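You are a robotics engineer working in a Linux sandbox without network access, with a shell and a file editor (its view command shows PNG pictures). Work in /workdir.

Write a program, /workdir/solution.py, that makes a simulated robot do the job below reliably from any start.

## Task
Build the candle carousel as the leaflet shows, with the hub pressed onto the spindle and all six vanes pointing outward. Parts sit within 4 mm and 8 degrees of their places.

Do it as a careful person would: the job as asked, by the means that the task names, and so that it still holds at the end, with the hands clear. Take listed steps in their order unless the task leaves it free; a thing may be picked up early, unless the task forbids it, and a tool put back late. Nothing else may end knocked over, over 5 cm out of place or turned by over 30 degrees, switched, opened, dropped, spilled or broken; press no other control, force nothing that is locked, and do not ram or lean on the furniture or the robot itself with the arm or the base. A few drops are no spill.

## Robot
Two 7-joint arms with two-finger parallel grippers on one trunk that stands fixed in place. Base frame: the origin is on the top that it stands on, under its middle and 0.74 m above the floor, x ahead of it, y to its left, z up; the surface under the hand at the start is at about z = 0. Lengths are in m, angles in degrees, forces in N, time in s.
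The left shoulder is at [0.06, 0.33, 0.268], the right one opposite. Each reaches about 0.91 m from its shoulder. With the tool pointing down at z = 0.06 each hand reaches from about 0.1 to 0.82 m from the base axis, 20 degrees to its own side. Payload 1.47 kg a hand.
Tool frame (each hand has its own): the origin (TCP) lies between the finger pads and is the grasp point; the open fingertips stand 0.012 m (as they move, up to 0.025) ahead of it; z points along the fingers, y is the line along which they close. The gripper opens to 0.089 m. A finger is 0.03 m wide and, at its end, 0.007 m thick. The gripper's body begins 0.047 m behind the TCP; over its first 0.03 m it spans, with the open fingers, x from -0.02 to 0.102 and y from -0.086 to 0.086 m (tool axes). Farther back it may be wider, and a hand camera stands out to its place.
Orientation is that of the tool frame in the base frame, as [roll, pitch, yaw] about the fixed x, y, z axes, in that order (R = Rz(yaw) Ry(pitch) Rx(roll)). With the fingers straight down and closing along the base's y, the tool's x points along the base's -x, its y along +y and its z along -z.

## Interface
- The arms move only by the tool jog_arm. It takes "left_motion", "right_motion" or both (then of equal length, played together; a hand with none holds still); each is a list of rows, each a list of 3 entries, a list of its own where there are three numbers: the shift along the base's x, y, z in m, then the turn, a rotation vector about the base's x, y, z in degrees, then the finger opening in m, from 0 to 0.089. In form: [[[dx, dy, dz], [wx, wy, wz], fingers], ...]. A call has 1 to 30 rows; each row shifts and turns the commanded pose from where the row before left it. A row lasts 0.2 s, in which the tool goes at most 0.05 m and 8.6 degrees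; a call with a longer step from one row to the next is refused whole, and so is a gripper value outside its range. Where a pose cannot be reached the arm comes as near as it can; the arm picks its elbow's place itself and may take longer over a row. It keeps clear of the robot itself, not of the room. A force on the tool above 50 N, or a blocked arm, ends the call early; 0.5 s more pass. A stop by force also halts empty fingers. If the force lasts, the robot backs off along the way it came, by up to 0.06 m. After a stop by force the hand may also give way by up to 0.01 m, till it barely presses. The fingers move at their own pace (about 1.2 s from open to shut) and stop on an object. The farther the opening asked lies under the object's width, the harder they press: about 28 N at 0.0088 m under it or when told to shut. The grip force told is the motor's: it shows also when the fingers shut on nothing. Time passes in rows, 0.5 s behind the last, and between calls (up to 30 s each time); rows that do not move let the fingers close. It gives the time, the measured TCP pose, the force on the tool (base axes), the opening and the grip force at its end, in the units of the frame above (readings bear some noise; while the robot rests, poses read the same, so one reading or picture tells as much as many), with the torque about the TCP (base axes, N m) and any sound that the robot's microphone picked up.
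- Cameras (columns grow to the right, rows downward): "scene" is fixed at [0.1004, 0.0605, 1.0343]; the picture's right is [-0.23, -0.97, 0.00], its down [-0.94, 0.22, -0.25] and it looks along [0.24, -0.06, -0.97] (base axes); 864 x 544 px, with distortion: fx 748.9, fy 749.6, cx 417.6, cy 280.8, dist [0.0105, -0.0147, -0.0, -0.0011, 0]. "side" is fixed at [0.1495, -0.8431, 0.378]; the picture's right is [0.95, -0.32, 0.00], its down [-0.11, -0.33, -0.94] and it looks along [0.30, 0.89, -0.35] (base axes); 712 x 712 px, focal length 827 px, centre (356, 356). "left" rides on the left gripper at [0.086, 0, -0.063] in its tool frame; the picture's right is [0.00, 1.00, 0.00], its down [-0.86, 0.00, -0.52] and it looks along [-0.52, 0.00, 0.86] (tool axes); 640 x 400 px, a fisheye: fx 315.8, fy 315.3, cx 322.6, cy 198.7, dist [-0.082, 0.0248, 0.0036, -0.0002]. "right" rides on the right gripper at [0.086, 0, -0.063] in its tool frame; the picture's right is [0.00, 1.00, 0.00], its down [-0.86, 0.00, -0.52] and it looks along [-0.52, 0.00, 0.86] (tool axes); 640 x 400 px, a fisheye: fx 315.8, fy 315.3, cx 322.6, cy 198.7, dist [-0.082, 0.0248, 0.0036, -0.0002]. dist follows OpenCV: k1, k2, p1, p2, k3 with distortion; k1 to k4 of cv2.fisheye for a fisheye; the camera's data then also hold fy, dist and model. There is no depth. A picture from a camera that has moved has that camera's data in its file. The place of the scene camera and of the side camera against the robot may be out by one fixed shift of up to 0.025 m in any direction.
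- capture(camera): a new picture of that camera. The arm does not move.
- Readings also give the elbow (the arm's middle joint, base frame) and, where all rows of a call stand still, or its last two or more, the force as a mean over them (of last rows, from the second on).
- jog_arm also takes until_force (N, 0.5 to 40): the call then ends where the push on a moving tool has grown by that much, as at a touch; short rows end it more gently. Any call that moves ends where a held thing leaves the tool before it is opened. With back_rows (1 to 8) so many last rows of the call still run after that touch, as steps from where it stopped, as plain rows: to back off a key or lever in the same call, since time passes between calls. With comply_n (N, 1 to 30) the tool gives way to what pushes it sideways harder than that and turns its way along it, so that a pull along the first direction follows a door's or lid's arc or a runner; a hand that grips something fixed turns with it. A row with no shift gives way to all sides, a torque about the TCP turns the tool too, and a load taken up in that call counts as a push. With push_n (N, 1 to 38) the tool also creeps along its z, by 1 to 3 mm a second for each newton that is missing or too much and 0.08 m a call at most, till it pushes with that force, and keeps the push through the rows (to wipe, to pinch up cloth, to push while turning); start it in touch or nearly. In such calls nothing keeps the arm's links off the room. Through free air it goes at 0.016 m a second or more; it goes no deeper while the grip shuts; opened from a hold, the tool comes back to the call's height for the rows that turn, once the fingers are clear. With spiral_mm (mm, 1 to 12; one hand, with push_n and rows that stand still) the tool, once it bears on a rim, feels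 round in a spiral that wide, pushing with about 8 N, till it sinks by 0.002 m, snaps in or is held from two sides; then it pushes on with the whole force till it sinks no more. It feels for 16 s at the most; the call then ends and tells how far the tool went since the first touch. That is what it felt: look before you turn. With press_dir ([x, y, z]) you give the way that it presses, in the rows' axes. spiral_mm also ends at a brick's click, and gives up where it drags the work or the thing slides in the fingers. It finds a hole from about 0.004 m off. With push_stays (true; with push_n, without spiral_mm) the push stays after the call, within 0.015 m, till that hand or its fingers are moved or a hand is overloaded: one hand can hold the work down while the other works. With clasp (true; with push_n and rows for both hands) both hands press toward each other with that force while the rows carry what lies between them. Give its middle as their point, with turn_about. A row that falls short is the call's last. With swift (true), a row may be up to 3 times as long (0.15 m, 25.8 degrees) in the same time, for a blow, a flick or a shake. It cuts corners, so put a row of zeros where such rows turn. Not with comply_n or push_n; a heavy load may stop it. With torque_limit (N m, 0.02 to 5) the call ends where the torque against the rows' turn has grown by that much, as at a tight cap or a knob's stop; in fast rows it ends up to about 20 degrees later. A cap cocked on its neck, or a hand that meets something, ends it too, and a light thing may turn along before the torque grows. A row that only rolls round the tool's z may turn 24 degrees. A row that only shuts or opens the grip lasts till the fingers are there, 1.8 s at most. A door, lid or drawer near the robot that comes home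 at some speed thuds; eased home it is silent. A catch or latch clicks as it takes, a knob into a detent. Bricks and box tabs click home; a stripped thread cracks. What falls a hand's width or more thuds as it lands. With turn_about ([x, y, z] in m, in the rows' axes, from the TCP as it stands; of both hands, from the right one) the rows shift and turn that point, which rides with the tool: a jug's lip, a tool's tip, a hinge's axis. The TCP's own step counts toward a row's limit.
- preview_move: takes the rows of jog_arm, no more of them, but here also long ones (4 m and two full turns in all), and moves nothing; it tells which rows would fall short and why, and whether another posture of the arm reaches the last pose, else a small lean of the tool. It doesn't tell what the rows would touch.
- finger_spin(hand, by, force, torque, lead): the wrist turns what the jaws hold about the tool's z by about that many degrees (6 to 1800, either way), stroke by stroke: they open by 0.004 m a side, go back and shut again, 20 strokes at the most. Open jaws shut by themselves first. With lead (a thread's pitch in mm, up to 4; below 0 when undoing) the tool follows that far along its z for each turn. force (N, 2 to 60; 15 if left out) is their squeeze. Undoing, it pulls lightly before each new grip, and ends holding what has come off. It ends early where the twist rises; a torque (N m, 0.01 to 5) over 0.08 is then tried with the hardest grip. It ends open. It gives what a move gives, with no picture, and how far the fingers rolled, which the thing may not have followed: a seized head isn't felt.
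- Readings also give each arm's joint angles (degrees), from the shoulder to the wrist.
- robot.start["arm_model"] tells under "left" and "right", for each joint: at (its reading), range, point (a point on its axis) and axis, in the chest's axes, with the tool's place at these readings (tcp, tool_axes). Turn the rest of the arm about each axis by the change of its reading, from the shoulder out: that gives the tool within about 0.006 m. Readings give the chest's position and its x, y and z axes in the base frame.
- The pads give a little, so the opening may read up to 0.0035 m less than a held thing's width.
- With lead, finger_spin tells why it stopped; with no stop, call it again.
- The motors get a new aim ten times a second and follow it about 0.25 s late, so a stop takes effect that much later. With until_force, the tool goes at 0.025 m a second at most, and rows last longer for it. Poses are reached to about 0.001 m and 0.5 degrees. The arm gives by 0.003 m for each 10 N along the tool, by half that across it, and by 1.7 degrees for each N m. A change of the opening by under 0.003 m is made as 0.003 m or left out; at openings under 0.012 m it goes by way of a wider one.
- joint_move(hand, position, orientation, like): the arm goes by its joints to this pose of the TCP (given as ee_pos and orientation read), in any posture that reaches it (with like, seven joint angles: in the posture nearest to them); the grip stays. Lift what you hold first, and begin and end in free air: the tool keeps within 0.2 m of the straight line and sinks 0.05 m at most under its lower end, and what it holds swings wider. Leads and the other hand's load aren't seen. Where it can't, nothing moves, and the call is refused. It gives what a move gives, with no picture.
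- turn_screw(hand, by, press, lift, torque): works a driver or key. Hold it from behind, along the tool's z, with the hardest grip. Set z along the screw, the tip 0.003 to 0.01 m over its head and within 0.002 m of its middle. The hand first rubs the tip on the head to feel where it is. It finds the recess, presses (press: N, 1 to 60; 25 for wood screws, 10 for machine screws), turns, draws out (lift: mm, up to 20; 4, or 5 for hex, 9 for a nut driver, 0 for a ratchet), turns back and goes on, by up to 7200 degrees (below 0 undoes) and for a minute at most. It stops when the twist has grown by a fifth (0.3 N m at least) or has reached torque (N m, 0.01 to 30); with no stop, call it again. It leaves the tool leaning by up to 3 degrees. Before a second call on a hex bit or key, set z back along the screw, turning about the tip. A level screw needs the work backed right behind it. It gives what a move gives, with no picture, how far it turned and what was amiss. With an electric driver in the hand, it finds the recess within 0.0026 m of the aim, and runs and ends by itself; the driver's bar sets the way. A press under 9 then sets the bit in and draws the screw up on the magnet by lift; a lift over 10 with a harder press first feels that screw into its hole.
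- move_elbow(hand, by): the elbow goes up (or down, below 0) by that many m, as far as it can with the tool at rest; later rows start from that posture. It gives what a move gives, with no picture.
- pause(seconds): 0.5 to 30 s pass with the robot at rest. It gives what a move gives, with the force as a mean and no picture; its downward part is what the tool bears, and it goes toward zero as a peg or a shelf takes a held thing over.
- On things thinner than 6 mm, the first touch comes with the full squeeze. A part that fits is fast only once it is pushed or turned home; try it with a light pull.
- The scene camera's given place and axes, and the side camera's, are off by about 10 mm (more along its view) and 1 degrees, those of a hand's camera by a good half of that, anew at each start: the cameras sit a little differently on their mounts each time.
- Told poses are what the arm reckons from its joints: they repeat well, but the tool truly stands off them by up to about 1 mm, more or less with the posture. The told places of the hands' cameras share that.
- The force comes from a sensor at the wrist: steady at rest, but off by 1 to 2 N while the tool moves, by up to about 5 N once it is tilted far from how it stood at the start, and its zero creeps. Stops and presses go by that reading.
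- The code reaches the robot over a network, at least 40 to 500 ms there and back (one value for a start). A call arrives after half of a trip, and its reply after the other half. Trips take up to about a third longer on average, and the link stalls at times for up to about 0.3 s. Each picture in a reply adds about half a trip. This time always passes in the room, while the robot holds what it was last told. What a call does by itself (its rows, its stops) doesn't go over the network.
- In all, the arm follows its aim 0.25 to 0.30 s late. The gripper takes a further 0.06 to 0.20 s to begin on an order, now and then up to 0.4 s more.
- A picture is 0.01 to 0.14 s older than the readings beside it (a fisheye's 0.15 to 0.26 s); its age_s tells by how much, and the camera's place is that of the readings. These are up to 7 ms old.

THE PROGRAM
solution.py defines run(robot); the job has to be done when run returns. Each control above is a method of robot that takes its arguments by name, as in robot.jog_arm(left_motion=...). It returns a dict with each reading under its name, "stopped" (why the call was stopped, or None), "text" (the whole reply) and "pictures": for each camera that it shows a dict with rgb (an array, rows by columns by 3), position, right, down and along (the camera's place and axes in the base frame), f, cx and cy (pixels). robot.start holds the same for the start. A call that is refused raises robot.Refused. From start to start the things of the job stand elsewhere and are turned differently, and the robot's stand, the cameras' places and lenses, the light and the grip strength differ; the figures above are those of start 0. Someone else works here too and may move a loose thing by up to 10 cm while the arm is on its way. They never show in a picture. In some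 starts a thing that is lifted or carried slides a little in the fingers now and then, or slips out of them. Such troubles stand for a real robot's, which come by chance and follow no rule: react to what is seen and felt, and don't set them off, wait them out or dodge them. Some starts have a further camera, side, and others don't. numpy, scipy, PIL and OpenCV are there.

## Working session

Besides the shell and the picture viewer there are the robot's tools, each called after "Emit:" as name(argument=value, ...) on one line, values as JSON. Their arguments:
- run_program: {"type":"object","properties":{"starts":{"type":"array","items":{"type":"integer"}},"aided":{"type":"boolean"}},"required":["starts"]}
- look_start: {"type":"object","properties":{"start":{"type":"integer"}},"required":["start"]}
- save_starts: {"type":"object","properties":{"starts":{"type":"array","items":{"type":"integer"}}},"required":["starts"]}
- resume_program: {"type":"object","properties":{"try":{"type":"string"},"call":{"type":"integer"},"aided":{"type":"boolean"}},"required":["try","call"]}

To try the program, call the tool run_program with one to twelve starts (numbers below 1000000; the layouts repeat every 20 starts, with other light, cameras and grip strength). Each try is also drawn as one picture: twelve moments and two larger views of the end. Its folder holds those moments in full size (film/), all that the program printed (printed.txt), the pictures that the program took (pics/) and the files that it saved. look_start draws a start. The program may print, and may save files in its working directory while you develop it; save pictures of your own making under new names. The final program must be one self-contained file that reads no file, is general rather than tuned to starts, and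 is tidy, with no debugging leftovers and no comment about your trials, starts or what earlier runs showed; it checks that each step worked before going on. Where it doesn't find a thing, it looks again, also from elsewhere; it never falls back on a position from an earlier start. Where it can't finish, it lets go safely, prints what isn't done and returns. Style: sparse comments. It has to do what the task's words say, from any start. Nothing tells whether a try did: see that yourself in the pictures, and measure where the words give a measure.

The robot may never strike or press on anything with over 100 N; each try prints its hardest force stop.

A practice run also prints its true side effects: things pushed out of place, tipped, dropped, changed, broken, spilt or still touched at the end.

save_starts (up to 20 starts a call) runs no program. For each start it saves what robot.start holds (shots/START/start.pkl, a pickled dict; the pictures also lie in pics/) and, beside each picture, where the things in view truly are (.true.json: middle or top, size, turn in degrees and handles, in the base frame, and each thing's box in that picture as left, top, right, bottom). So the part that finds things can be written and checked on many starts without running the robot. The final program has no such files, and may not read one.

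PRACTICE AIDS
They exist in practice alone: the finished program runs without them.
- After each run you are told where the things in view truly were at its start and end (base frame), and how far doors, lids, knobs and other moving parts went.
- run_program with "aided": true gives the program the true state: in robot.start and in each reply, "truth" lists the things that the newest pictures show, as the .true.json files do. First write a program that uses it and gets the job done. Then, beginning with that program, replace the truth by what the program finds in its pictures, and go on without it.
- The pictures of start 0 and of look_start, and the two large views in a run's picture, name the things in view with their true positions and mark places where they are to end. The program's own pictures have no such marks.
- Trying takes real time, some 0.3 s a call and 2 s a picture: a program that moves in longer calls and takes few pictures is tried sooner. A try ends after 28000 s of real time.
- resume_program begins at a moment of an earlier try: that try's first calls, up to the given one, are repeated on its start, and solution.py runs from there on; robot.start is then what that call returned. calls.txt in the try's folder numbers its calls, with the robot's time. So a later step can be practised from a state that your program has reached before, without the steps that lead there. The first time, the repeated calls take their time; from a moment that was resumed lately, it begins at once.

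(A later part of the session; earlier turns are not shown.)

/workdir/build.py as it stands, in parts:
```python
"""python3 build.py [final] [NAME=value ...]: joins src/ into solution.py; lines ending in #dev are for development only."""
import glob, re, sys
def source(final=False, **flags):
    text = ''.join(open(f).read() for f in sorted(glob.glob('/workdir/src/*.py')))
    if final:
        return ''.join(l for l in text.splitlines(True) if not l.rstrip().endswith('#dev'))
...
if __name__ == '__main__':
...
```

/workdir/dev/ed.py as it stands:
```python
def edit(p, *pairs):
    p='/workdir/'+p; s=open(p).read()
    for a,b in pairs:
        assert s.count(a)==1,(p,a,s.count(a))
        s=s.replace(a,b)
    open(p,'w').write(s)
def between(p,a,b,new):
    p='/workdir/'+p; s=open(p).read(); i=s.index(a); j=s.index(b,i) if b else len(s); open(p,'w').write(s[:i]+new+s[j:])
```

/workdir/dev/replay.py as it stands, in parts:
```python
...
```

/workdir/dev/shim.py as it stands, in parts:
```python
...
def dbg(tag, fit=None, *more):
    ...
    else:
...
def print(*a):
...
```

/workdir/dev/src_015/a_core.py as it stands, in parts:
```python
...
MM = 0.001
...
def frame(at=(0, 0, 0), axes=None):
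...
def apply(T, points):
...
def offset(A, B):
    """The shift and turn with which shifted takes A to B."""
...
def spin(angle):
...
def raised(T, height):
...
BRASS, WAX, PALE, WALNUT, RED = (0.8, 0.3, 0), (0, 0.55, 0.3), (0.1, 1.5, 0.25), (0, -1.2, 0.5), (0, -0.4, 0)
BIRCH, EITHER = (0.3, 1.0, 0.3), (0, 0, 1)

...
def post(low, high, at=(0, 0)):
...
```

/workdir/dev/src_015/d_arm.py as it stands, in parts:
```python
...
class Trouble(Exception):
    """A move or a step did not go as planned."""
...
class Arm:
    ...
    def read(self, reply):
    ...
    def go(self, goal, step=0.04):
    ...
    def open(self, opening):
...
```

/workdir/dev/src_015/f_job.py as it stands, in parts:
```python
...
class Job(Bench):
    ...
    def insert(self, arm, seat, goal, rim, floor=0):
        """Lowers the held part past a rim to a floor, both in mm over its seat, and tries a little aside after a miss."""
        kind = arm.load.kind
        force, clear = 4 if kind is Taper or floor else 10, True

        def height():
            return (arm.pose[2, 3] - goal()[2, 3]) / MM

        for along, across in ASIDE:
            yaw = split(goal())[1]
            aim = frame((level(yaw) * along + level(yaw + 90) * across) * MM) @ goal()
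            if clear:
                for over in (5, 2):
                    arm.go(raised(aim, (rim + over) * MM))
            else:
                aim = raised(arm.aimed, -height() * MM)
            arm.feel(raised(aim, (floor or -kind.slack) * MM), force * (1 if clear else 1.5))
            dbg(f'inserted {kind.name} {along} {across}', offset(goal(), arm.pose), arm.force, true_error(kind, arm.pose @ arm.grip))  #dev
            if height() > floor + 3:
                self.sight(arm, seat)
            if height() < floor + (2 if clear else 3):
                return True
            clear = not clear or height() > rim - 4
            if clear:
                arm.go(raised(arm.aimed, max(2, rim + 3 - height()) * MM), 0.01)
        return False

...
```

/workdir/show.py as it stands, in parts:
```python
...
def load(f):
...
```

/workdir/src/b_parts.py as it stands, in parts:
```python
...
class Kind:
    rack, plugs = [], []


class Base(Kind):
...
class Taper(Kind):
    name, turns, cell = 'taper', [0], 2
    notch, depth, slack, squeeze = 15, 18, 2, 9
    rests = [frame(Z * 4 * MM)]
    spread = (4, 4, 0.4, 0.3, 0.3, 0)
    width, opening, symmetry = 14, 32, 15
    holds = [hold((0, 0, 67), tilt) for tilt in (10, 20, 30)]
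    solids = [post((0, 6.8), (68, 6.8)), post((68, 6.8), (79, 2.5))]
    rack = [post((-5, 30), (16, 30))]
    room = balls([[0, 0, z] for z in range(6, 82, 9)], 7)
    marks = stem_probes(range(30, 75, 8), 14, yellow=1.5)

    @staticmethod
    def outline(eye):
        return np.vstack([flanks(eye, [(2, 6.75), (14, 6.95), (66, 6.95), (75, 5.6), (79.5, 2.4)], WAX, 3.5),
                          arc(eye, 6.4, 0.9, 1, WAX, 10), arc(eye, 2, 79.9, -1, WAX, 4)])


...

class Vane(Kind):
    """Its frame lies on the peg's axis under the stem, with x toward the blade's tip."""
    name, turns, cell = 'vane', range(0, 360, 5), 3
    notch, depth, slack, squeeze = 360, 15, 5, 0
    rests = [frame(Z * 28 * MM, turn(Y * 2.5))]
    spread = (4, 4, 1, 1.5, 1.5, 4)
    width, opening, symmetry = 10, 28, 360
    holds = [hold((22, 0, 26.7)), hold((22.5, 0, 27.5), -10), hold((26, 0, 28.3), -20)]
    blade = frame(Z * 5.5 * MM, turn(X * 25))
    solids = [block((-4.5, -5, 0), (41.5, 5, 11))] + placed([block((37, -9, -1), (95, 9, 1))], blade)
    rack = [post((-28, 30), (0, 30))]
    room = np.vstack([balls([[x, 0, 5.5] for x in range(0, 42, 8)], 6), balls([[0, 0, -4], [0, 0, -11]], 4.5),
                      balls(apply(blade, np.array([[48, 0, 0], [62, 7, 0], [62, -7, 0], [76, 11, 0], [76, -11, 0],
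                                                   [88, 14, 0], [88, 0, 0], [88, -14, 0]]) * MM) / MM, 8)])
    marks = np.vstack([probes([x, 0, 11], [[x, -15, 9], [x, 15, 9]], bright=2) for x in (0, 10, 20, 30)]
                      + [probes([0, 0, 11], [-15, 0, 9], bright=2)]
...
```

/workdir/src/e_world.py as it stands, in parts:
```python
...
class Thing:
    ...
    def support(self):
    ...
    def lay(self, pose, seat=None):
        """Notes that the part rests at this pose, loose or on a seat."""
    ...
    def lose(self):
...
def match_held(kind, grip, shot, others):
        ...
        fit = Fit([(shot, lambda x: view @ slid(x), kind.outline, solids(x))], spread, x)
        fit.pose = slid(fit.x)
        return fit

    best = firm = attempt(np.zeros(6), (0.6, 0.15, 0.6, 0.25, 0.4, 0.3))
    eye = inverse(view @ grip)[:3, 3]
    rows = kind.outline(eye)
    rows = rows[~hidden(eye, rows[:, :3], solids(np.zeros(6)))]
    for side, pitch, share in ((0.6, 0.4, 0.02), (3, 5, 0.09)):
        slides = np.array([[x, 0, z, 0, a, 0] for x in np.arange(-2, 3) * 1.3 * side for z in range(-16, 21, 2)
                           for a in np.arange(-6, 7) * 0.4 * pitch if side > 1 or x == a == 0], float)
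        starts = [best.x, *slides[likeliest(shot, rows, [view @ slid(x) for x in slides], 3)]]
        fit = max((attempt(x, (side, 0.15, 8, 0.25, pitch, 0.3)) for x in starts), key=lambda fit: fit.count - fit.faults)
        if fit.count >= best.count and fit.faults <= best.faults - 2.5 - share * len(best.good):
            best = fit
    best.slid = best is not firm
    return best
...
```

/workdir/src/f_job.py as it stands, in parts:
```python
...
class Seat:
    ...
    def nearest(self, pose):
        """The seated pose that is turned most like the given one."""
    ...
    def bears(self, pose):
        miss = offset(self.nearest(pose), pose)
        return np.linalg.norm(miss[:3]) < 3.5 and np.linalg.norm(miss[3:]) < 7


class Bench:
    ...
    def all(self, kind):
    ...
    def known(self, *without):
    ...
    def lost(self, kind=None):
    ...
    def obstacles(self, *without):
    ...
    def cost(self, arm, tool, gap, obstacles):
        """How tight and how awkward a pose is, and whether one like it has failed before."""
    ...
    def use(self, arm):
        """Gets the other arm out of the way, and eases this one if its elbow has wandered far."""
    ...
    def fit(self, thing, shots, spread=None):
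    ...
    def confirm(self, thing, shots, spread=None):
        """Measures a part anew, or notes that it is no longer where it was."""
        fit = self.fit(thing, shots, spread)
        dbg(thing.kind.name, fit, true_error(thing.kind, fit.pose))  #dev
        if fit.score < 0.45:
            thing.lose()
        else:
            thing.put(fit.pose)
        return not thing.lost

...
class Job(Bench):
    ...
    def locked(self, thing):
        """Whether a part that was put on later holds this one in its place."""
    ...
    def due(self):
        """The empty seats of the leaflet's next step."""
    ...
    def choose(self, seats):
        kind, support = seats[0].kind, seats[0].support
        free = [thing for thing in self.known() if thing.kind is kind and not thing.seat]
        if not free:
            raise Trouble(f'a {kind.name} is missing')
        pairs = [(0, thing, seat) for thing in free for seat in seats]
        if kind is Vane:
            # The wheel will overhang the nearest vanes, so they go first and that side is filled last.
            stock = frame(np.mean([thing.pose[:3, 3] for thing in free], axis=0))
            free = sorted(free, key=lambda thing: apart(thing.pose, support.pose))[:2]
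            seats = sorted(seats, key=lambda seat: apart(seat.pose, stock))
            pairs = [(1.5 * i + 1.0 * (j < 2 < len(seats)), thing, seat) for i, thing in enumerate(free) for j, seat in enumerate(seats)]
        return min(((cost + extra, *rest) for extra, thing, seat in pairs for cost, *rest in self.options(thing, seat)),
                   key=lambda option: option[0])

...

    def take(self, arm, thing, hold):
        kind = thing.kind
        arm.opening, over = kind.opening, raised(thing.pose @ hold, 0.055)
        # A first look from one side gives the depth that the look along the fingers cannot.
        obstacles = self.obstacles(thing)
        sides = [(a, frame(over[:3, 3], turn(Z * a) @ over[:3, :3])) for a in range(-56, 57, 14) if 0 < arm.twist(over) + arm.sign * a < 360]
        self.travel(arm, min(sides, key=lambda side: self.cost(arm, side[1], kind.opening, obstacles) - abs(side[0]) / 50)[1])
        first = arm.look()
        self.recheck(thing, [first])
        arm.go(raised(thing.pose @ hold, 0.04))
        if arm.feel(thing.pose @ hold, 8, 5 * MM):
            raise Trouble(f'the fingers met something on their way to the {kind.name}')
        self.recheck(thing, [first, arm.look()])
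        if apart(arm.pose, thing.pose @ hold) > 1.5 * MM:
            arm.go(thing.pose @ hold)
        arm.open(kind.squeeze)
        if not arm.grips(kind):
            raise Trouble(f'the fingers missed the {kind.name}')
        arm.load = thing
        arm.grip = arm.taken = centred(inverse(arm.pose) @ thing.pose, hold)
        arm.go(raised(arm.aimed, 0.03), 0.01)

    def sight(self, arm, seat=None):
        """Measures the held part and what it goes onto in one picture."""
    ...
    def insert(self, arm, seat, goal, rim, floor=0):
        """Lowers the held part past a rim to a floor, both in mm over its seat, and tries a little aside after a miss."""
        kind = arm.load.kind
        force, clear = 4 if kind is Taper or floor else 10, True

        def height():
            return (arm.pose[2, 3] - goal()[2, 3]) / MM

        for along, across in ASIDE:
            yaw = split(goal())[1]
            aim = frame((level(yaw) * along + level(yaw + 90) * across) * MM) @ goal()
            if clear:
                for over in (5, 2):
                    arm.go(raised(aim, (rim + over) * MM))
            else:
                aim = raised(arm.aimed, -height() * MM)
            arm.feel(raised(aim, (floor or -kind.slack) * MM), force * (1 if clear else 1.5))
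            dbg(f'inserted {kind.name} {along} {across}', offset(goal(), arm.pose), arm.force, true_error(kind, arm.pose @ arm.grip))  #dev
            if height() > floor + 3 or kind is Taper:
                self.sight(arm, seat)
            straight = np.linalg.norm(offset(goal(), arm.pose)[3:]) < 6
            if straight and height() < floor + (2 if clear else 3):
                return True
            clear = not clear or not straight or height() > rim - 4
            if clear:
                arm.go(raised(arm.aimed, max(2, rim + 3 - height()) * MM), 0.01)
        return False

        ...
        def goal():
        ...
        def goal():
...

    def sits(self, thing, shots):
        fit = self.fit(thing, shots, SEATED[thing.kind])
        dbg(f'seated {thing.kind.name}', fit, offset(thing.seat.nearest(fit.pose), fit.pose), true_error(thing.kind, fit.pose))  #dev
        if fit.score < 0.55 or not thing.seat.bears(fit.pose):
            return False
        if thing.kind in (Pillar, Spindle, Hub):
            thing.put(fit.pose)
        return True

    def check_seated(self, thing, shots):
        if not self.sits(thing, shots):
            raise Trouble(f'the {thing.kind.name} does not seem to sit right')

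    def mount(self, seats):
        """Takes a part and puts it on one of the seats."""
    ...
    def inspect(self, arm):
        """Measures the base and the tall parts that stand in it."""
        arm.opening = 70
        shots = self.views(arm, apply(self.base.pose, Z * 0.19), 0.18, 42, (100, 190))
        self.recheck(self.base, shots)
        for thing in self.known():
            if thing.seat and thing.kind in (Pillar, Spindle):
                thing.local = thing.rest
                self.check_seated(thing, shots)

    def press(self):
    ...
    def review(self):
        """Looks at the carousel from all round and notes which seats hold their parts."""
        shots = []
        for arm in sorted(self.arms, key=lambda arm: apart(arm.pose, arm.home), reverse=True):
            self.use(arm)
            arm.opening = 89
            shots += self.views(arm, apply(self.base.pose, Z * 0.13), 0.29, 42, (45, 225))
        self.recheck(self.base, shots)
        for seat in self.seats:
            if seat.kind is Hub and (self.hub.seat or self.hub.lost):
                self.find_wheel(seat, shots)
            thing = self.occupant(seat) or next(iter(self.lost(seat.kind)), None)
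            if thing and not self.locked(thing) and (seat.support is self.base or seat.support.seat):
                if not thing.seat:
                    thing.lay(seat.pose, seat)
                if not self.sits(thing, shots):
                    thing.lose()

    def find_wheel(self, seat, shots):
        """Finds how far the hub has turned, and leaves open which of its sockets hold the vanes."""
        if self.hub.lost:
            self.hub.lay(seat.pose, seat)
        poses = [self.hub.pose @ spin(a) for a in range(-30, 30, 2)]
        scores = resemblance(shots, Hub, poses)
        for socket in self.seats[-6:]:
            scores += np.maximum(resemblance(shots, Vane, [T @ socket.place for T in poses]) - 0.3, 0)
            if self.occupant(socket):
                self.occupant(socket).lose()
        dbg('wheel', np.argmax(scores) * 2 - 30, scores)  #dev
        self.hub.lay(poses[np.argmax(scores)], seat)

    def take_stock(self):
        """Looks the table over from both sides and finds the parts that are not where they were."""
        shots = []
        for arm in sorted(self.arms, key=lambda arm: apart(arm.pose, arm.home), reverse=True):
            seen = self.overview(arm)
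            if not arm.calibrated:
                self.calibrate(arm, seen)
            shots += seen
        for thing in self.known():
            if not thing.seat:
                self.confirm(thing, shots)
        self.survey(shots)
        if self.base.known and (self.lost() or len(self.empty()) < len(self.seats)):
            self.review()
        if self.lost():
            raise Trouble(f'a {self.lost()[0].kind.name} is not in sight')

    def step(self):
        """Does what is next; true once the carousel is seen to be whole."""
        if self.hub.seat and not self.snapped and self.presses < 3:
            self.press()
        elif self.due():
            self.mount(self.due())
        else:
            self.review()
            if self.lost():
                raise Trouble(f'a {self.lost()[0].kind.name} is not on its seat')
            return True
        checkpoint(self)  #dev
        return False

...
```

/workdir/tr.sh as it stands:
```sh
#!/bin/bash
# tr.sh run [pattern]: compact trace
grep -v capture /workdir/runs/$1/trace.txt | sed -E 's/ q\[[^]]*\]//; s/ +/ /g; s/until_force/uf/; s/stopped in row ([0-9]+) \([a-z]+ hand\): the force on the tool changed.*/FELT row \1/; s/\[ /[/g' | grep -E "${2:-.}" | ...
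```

View /workdir/v/s.png

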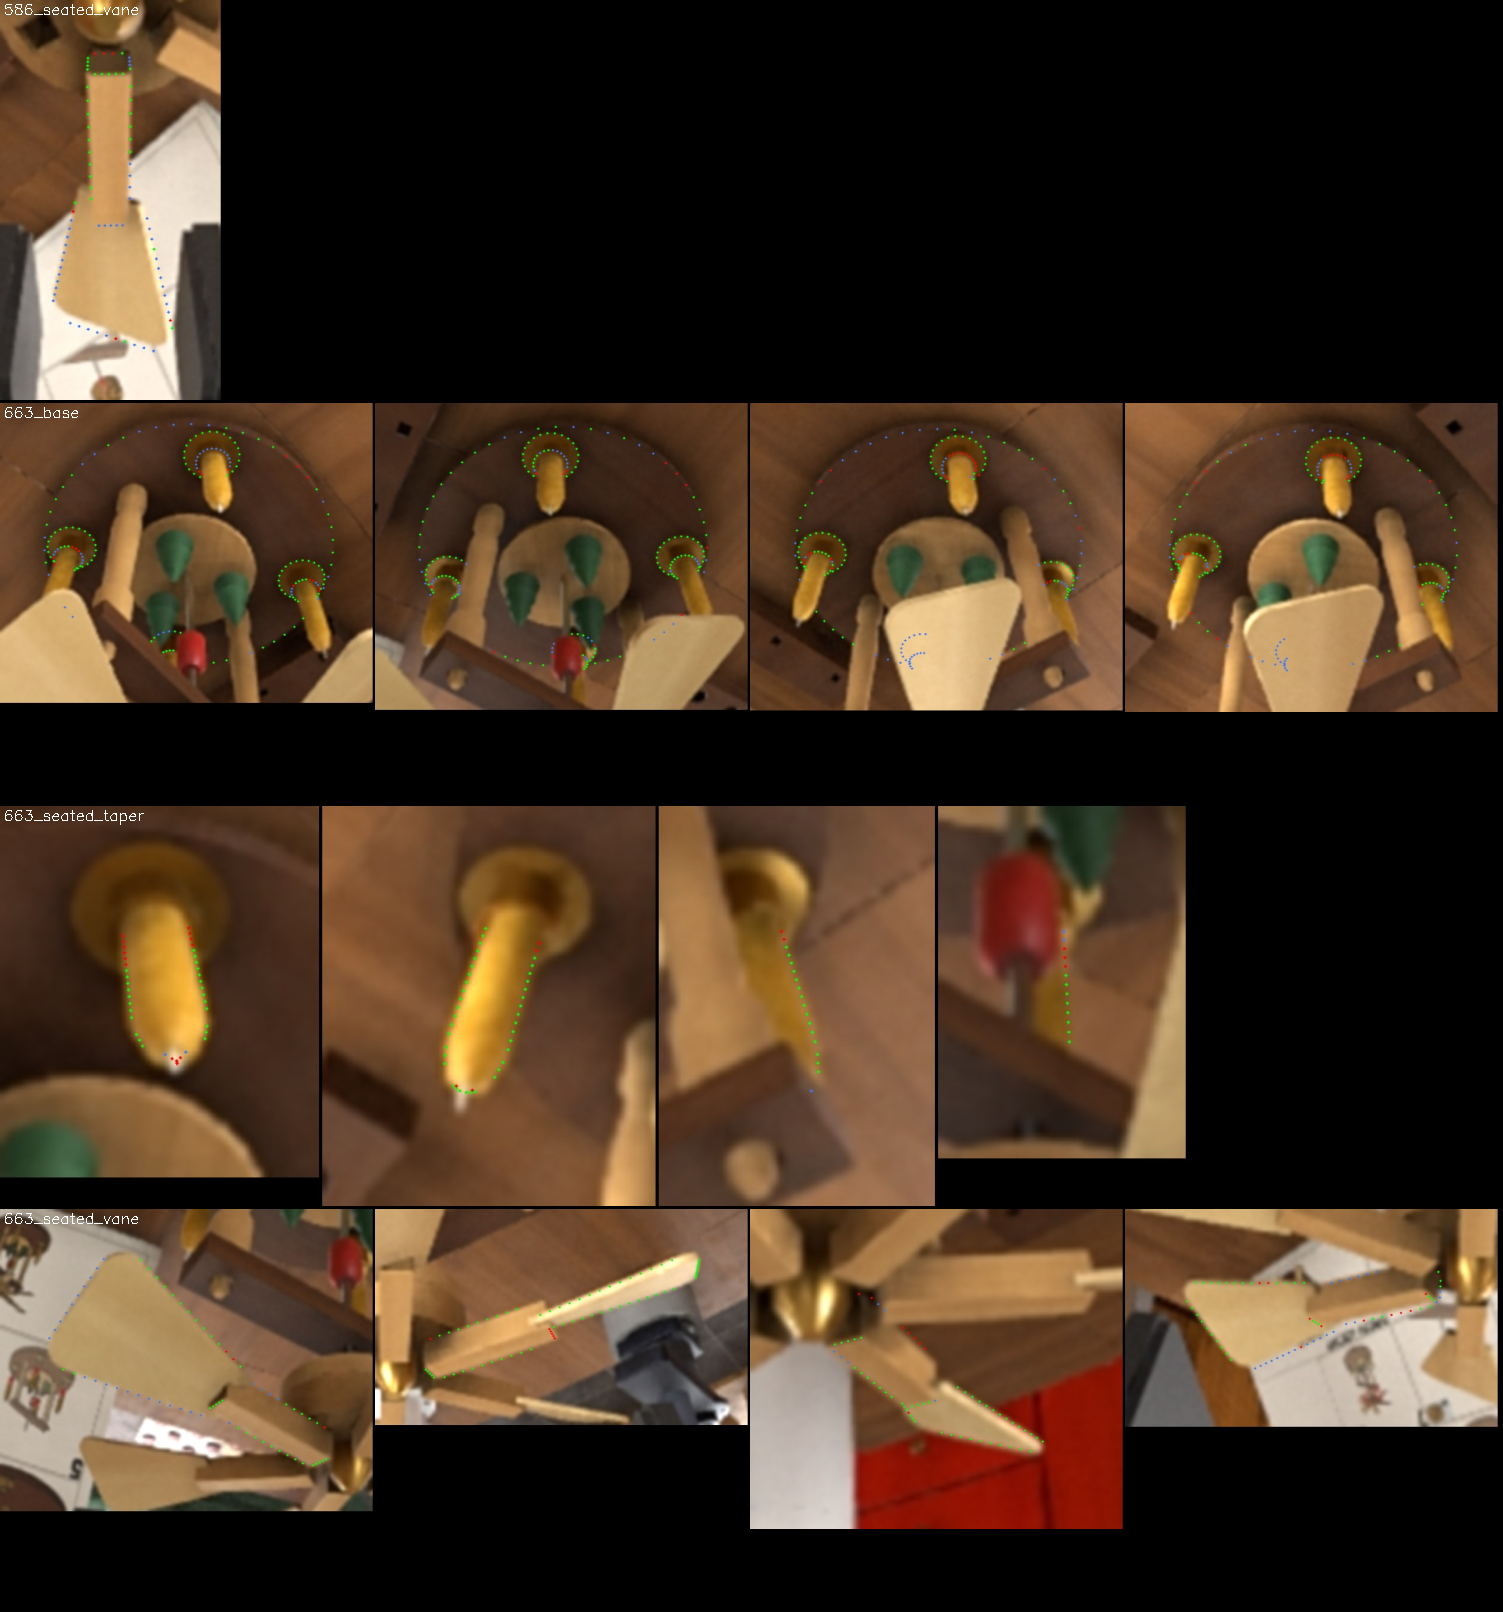

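```bash
cd /workdir && cat > dev/sway.py <<'EOF'
from kit import *
for run in sys.argv[1:]:
    L=pickle.load(open(f'/workdir/runs/{run}/log.pkl','rb')); last=None; out=[]; b=None
    for n,(name,kw,r) in enumerate(L):
        t={x['name']:x for x in r.get('truth') or []}
        if 'carousel base' in t: b=np.array(t['carousel base']['centre'])
        if 'top bridge' in t and b is not None and name=='jog_arm' and abs(t['top bridge']['centre'][2]-.172)<.003:
            d=(np.array(t['top bridge']['centre'])-b)[:2]*1000
            if last is None or np.abs(d-last).max()>0.8:
                s='left' if 'left_motion' in kw else 'right'
                out.append(f"#{n}{s[0]}{'f' if 'until_force' in kw else ''} g{r[s+'_finger_gap']*1000:.0f} {np.round(d,1)}"); last=d
    print(run[-3:],' '.join(out))
EOF
python3 dev/sway.py 016_start12{1,2,3,4,5,6,9} 016_start130; grep "seated taper" runs/016_start121/trace.txt | tail -4 | cut -c1-200
```

```text
121 #140lf g22 [ 2. -1.] #141l g44 [1. 0.] #261rf g56 [1. 2.] #262r g80 [1. 0.] #273r g16 [2. 0.] #274r g16 [1. 1.] #276r g16 [2. 0.] #277r g16 [1. 0.] #298rf g10 [1. 1.] #299r g28 [1. 0.] #322lf g10 [2. 0.] #323l g28 [1. 0.] #365rf g10 [2. 0.] #366r g28 [1. 0.] #385rf g10 [1. 2.] #386r g28 [1. 0.]
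122 #140rf g22 [1. 1.] #278r g16 [2. 2.] #279r g16 [1. 1.] #300rf g10 [1. 2.] #301r g28 [1. 1.] #340rf g10 [2. 1.] #341r g28 [1. 1.] #434rf g10 [2. 2.] #435r g28 [1. 1.]
123 #141rf g22 [-1.  2.] #142r g44 [0. 0.] #261lf g56 [ 1. -1.] #262l g80 [0. 0.] #321lf g10 [ 0. -1.] #322l g28 [0. 0.] #344r g28 [-4.  0.] #365rf g10 [-3.  1.] #366r g28 [-3.  0.]
124 #144rf g22 [2. 2.] #145r g44 [0. 0.] #421r g16 [1. 1.] #424r g16 [2. 1.] #425r g16 [1. 1.] #427r g36 [0. 0.] #446rf g10 [1. 2.] #447r g28 [0. 0.] #487rf g10 [1. 1.] #488r g28 [0. 0.] #562rf g10 [1. 2.] #563r g28 [0. 1.] #583rf g10 [2. 1.] #584r g28 [0. 1.] #645rf g10 [2. 1.] #646r g28 [0. 1.]
125 #140rf g22 [1. 2.] #141r g44 [0. 1.] #261rf g56 [1. 1.] #262r g80 [0. 1.] #273r g16 [1. 1.] #274r g16 [0. 1.] #484rf g10 [1. 1.] #485r g28 [0. 1.]
126 #140rf g22 [1. 0.] #141r g44 [0. 0.] #290lf g56 [1. 0.] #291l g80 [0. 0.] #299l g16 [1. 0.] #300l g16 [ 1. -1.] #301l g16 [2. 0.] #302l g16 [1. 0.] #303l g16 [0. 0.] #351lf g10 [ 1. -1.] #352l g28 [0. 0.] #373rf g10 [1. 1.] #374r g28 [0. 0.] #394rf g10 [1. 0.] #395r g28 [0. 0.]
129 #139rf g22 [0. 2.] #140r g44 [0. 1.] #269rf g56 [1. 2.] #270r g80 [0. 1.] #282r g16 [0. 2.] #283r g16 [1. 1.] #284r g16 [1. 2.] #285r g16 [0. 1.] #306rf g10 [0. 2.] #307r g28 [0. 1.] #352rf g10 [0. 2.] #353r g28 [-4.  2.] #354r g28 [-4.  3.] #375r g28 [-4.  2.] #394rf g10 [-4.  3.] #395r g28 [-5.  1.]
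130 #193rf g22 [1. 0.] #194r g44 [ 0. -1.] #314rf g56 [1. 1.] #315r g80 [0. 0.] #322rf g36 [1. 0.] #326r g16 [2. 1.] #327r g16 [1. 0.] #328r g16 [2. 0.] #330r g16 [1. 0.] #353r g28 [0. 0.] #372rf g10 [1. 0.] #418l g28 [0. 0.] #440rf g10 [2. 0.] #441rf g10 [3. 0.] #442r g28 [1. 0.] #509rf g10 [1. 1.] #510r g28 [1. 0.]
    seated taper: score 0.73 n 92 x [ 0.23 -0.27 -3.56 -0.71  0.35  0.  ] [388.1  -78.12  19.05] yaw 2.1 lean [-0.74  0.31] [ 0.23 -0.27 -3.56 -0.71  0.35  0.  ] TRUE[ 1.3 -0.6 -2.9] yaw -88.0 tilt 0
    seated taper: score 0.74 n 98 x [ 0.92 -0.25 -1.57 -0.53  0.23  0.  ] [384.77  37.79  20.97] yaw 62.3 lean [-0.57  0.19] [ 0.92 -0.25 -1.57 -0.53  0.23 -0.  ] TRUE[ 1.9 -0.8 -1. ] yaw -28.0 tilt 0
    seated taper: score 0.71 n 84 x [ 0.1  -0.08 -0.9   0.86 -1.06  0.  ] [268.05  33.94  21.57] yaw -58.0 lean [ 0.83 -1.1 ] [ 0.1  -0.08 -0.9   0.86 -1.06 -0.  ] TRUE[ 1.3 -0.6 -0.4] yaw -148.0 tilt
    seated taper: score 0.69 n 90 x [-0.33  0.61 -1.91  1.44 -0.02  0.  ] [271.65 -81.27  20.63] yaw -103.1 lean [ 1.4  -0.05] [-0.33  0.61 -1.91  1.44 -0.02  0.  ] TRUE[ 1.6 -0.2 -1.4] yaw 167.0 tilt
```

```bash
cd /workdir/dev && python3 slides.py 016_start12{1,2,3,4,5,6,7,8,9} 016_start130 | cut -c1-330; python3 - <<'EOF'
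from ed import *
edit('src/a_core.py',("BIRCH, EITHER = (0.3, 1.0, 0.3), (0, 0, 1)","BIRCH, LIGHT_WOOD, EITHER = (0.3, 1.0, 0.3), (0.3, 0.8, 0.6), (0, 0, 1)"))
s=open('/workdir/src/b_parts.py').read(); i=s.index('class Vane'); s=s[:i]+s[i:].replace('BRIGHT','LIGHT_WOOD'); open('/workdir/src/b_parts.py','w').write(s)
edit('src/b_parts.py',
 ("width, opening, symmetry = 10, 28, 360","width, opening, symmetry = 10, 23, 360"),
 ("holds = [hold((22, 0, 26.7)), hold((22.5, 0, 27.5), -10), hold((26, 0, 28.3), -20)]","holds = [hold((18.5, 0, 26.7)), hold((21, 0, 27.5), -10), hold((24.3, 0, 28.5), -20)]"),
 ("    rack, plugs = [], []\n","    rack, plugs = [], []\n    slides = [(0.6, 0.4, 0.02), (3, 5, 0.09)]\n"),
 ("    rack = [post((-5, 30), (16, 30))]\n","    rack = [post((-5, 30), (16, 30))]\n    slides = Kind.slides[:1]\n"))
edit('src/e_world.py',("in ((0.6, 0.4, 0.02), (3, 5, 0.09)):","in kind.slides:"))
p='src/f_job.py'
edit(p,
 ("return np.linalg.norm(miss[:3]) < 3.5 and np.linalg.norm(miss[3:]) < 7","return np.linalg.norm(miss[:3]) < 8 and miss[2] < 3.5 and np.linalg.norm(miss[3:]) < 7"),
 ("if fit.score < 0.45:","if fit.score < (0.3 if thing is self.base or thing.seat else 0.45):"),
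 ("""            if height() > floor + 3 or kind is Taper:
                self.sight(arm, seat)
            straight = np.linalg.norm(offset(goal(), arm.pose)[3:]) < 6
            if straight and height() < floor + (2 if clear else 3):
                return True
            clear = not clear or not straight or height() > rim - 4
""","""            if height() > floor + 3:
                self.sight(arm, seat)
            if height() < floor + (2 if clear else 3):
                return True
            clear = not clear or height() > rim - 4
"""),
 ("    def sits(self, thing, shots):","    def sits(self, thing, shots, least):"),
 ("fit.score < 0.55 or not","fit.score < least or not"),
 ("""    def check_seated(self, thing, shots):
        if not self.sits(thing, shots):""","""    def check_seated(self, thing, shots, least=0.5):
        if not self.sits(thing, shots, least):"""),
 ("""                thing.local = thing.rest
                self.check_seated(thing, shots)
""","""                thing.local = thing.rest
                self.check_seated(thing, shots, 0.33)
"""),
 ("""            # The wheel will overhang the nearest vanes, so they go first and that side is filled last.
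""","""            # The wheel will overhang the nearest vanes, so they go first, to another side. A one-sided wheel tips the frame.
"""),
 ("""            pairs = [(1.5 * i + 1.0 * (j < 2 < len(seats)), thing, seat) for i, thing in enumerate(free) for j, seat in enumerate(seats)]
""","""            weight = -sum(seat.place[:3, 0] for seat in seats)
            pairs = [(1.5 * i + 1.0 * (j < 2 and len(seats) > 4) + 4 * max(0, np.linalg.norm(weight + seat.place[:3, 0]) - 1), thing, seat)
                     for i, thing in enumerate(free) for j, seat in enumerate(seats)]
"""),
 ("""            if thing and not self.locked(thing) and (seat.support is self.base or seat.support.seat):
                if not thing.seat:
                    thing.lay(seat.pose, seat)
                if not self.sits(thing, shots):
                    thing.lose()
""","""            if thing and (seat.support is self.base or seat.support.seat):
                least = 0.33 if thing.seat else 0.45
                if not thing.seat:
                    thing.lay(seat.pose, seat)
                if not self.sits(thing, shots, least) and not self.locked(thing):
                    thing.lose()

    def sway(self):
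        \"\"\"How far the pillars' lean carries the hub off the base's axis.\"\"\"
        tops = [apply(thing.pose, Z * 0.215) - apply(thing.seat.pose, Z * 0.215) for thing in self.all(Pillar) if thing.seat]
        return sum(tops, np.zeros(3)) / 2 * [1, 1, 0]
"""),
 ("""        if self.hub.lost:
            self.hub.lay(seat.pose, seat)
        poses = [self.hub.pose @ spin(a) for a in range(-30, 30, 2)]
""","""        poses = [frame(self.sway()) @ seat.nearest(self.hub.pose) @ spin(a) for a in range(-30, 30, 2)]
"""),
 ("""        dbg('wheel', np.argmax(scores) * 2 - 30, scores)  #dev
        self.hub.lay(poses[np.argmax(scores)], seat)
""","""        dbg('wheel', np.argmax(scores) * 2 - 30, self.sway() / MM, scores)  #dev
        self.hub.lay(poses[np.argmax(scores)], seat)

    def straighten(self):
        \"\"\"Brings the frame upright by one of the vanes.\"\"\"
        thing, arm, hold = min(((thing, arm, hold) for thing in self.all(Vane) for arm in self.arms for hold in Vane.holds),
                               key=lambda way: self.cost(way[1], way[0].pose @ way[2], Vane.opening, self.obstacles(way[0], self.hub)))
        self.use(arm)
        self.grasp(arm, thing, hold)
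        arm.go(frame(-self.sway()) @ arm.aimed, 1.5 * MM)
        arm.open(Vane.opening)
        arm.go(raised(arm.aimed, 0.055), 0.015)
"""),
 ("""            if self.lost():
                raise Trouble(f'a {self.lost()[0].kind.name} is not on its seat')
            return True
""","""            if self.lost():
                raise Trouble(f'a {self.lost()[0].kind.name} is not on its seat')
            if np.linalg.norm(self.sway()) > 2.8 * MM:
                self.straighten()
                raise Trouble('the frame was leaning')
            return True
"""),
 ("""        elif self.due():
            self.mount(self.due())
""","""        elif self.due():
            if self.due()[0].kind is Hub:
                self.review()
            self.mount(self.due())
"""),
 ("    def take(self, arm, thing, hold):\n","    def grasp(self, arm, thing, hold):\n"),
 ("""            raise Trouble(f'the fingers missed the {kind.name}')
        arm.load = thing
""","""            raise Trouble(f'the fingers missed the {kind.name}')

    def take(self, arm, thing, hold):
        self.grasp(arm, thing, hold)
        arm.load = thing
"""),
 ("""        for thing in self.known():
            if not thing.seat:
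                self.confirm(thing, shots)
""","""        for thing in self.known():
            if not thing.seat:
                self.confirm(thing, shots)
"""))
EOF
python3 plan.py 0 1 3 6 13 17 18 && cd .. && python3 build.py STOP=4
```

```text
016_start121 16 carries 
016_start122 16 carries #336 vane [1. 0. 4.] tilt 5>6 | #408 vane [-0.  0.  4.] tilt 5>4
016_start123 14 carries #339 vane [-0.  0.  3.] tilt 5>4
016_start124 18 carries 
016_start125 18 carries #353 vane [-0.  0.  3.] tilt 4>3
016_start126 15 carries 
016_start127 5 carries #137 bridge [-1. -1.  2.] tilt 0>3 | #162 SLIP thud
016_start128 7 carries 
016_start129 16 carries 
016_start130 16 carries #436 vane [-0. -0.  2.] tilt 4>5
0 pL0:17/101 pL0:58/87 sL0:84/36 bR0:71/6 tR10:11/12 tL10:11/12 tL10:11/12 tL10:88/12 hL0:25/-4 vR22:6/22 vR12:12/19!0.8 vR2:9/4 vR2:30/4 vR2:30/4 vR22:76/4!1.0
1 pL0:17/101 pL0:75/52 sL0:84/31 bR0:26/6 tL10:11/12 tL10:11/12 tL10:11/12 tL10:36/12 hR0:30/-4 vR22:9/22 vL12:16/19!0.9 vR12:18/19 vR2:30/4 vR2:78/4 vR22:76/4!1.0
3 pL0:17/101 pL0:75/52 sL0:77/36 bR0:28/6 tL10:11/12 tL10:11/12 tL10:11/12 tL10:44/12 hL0:9/-4 vR22:23/22 vL12:21/19!0.9 vR12:29/19 vR2:30/4 vR2:78/4 vR22:76/4!1.0
6 pL0:17/101 pL0:58/87 sL0:84/36 bR0:61/6 tL10:11/12 tL10:11/12 tL10:11/12 tL10:96/12 hL0:10/-4 vR22:14/22 vL22:17/22!0.9 vR12:18/19 vR2:30/4 vR2:78/4 vR22:76/4!1.0
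13 pL0:17/101 pL0:75/52 sL0:78/38 bR0:47/6 tL10:11/12 tL10:11/12 tL10:11/12 tL10:44/12 hL0:28/-4 vR22:8/22 vR12:16/19!0.8 vR2:30/4 vR2:78/4 vL22:33/4!0.9 vR22:76/4!1.0
17 pL0:17/101 pL0:56/28 sL0:78/38 bR0:48/6 tR10:11/12 tL10:11/12 tL10:11/12 tL10:88/12 hL0:16/-4 vR22:27/22 vR12:26/19!0.8 vR2:12/4 vR2:30/4 vR2:78/4 vR22:76/4!1.0
18 pL0:17/101 pL0:62/55 sL0:78/36 bR0:18/6 tL10:11/12 tL10:11/12 tL10:11/12 tL10:84/12 hR0:33/-4 vR22:13/22 vL12:14/19!0.9 vR12:28/19 vR2:30/4 vR2:78/4 vR22:76/4!1.0
1621 lines
```

```bash
cd /workdir && sed -i 's/hold((18.5, 0, 26.7))/hold((18.5, 0, 25.9))/' src/b_parts.py && for r in 016_start127 013_start108; do W=150 ./tr.sh $r | grep -v "^ [a-z]" | grep -B4 "left the tool" | head -6; grep -h "left the tool" runs/$r/trace.txt | head -1 | cut -c170-420; done; cat > dev/t19.py <<'EOF'
from kit import *
for run in ['016_start127','013_start108']:
    L=pickle.load(open(f'/workdir/runs/{run}/log.pkl','rb'))
    for n,(name,kw,r) in enumerate(L):
        if 'left the tool' in (r.get('stopped') or ''):
            print(run,n,[t for t in r['truth'] if t['tilt']>10]); break
    print([t for t in L[-1][2]['truth'] if t['tilt']>10])
EOF
python3 dev/t19.py; ls runs/016_start127/pics | tail -4
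```

```text
 #157 t257 jog l 8r {'uf': 8} p[440.1 279.6 70.4] o[-179.9 10.1 -105.1] F[-0.3 0.1 -0.2] gap 32.9/0 e0.56 
 #159 t258 jog l 1r p[440.5 279.5 70.7] o[-179.8 10.1 -105.1] F[-0.3 0.1 -0.2] gap 13.1/12 e0.56 
 #160 t260 jog l 4r p[440.6 278.8 101. ] o[-179.8 10.1 -105.1] F[-0.1 0.3 -0.4] gap 13.1/12 e0.56 
 #162 t262 jog l 28r p[364.4 118.7 220.6] o[179.9 10.4 -105. ] F[0. -0.1 -0.2] gap 8.7/0 e0.56 heard: thud stopped in row 9 (left hand): the held thin
Setback: stopped in row 9 (left hand): the held thing left the tool; the commanded pose is now the measured one
and): the held thing left the tool; the commanded pose is now the measured one
 #78 t157 jog l 2r p[294.8 350.4 199.4] o[-179.8 -0.2 -60.1] F[0. 0.2 -0.3] gap 30.4/0 e0.49 
 #79 t158 jog l 1r p[294.7 350.4 199.3] o[-179.8 -0.2 -60.1] F[0.1 0.2 -0.2] gap 4.8/26 e0.49 
 #80 t160 jog l 4r p[294.5 350.5 229.9] o[-179.8 -0.2 -60.1] F[0. 0.1 -1. ] gap 4.8/26 e0.49 
 #81 t162 jog l 26r p[294.6 349.6 395. ] o[-179.8 -0.2 -60.2] F[0.1 0.2 -0.2] gap 0.0/20 e0.51 heard: thud stopped in row 7 (left hand): the held thin
<run_path>.Slipped: stopped in row 7 (left hand): the held thing left the tool; the commanded pose is now the measured one
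--
and): the held thing left the tool; the commanded pose is now the measured one
016_start127 162 [{'name': 'beeswax taper', 'centre': [0.404, 0.169, 0.02], 'size': [0.014, 0.014, 0.08], 'yaw': 23.0, 'tilt': 69, 'foot_top_z': [-0.002, 0.042]}]
[{'name': 'beeswax taper', 'centre': [0.398, 0.169, 0.019], 'size': [0.014, 0.014, 0.08], 'yaw': 26.0, 'tilt': 71, 'foot_top_z': [-0.002, 0.04]}]
013_start108 81 [{'name': 'tree spindle', 'centre': [0.165, 0.391, 0.028], 'size': [0.088, 0.088, 0.22], 'yaw': -110.0, 'tilt': 102, 'foot_top_z': [-0.056, 0.112]}]
[{'name': 'tree spindle', 'centre': [0.162, 0.425, 0.026], 'size': [0.088, 0.088, 0.22], 'yaw': 121.0, 'tilt': 103, 'foot_top_z': [-0.056, 0.109]}]
328_left.json
328_left.png
329_right.json
329_right.png
```

```bash
cd /workdir && python3 build.py STOP=4 && rm -rf runs/013_start10[13-79] runs/013_start110 && df -h /workdir | tail -1
```

```text
1621 lines
/dev/vda        252G  3.8G   78G   5% /
```

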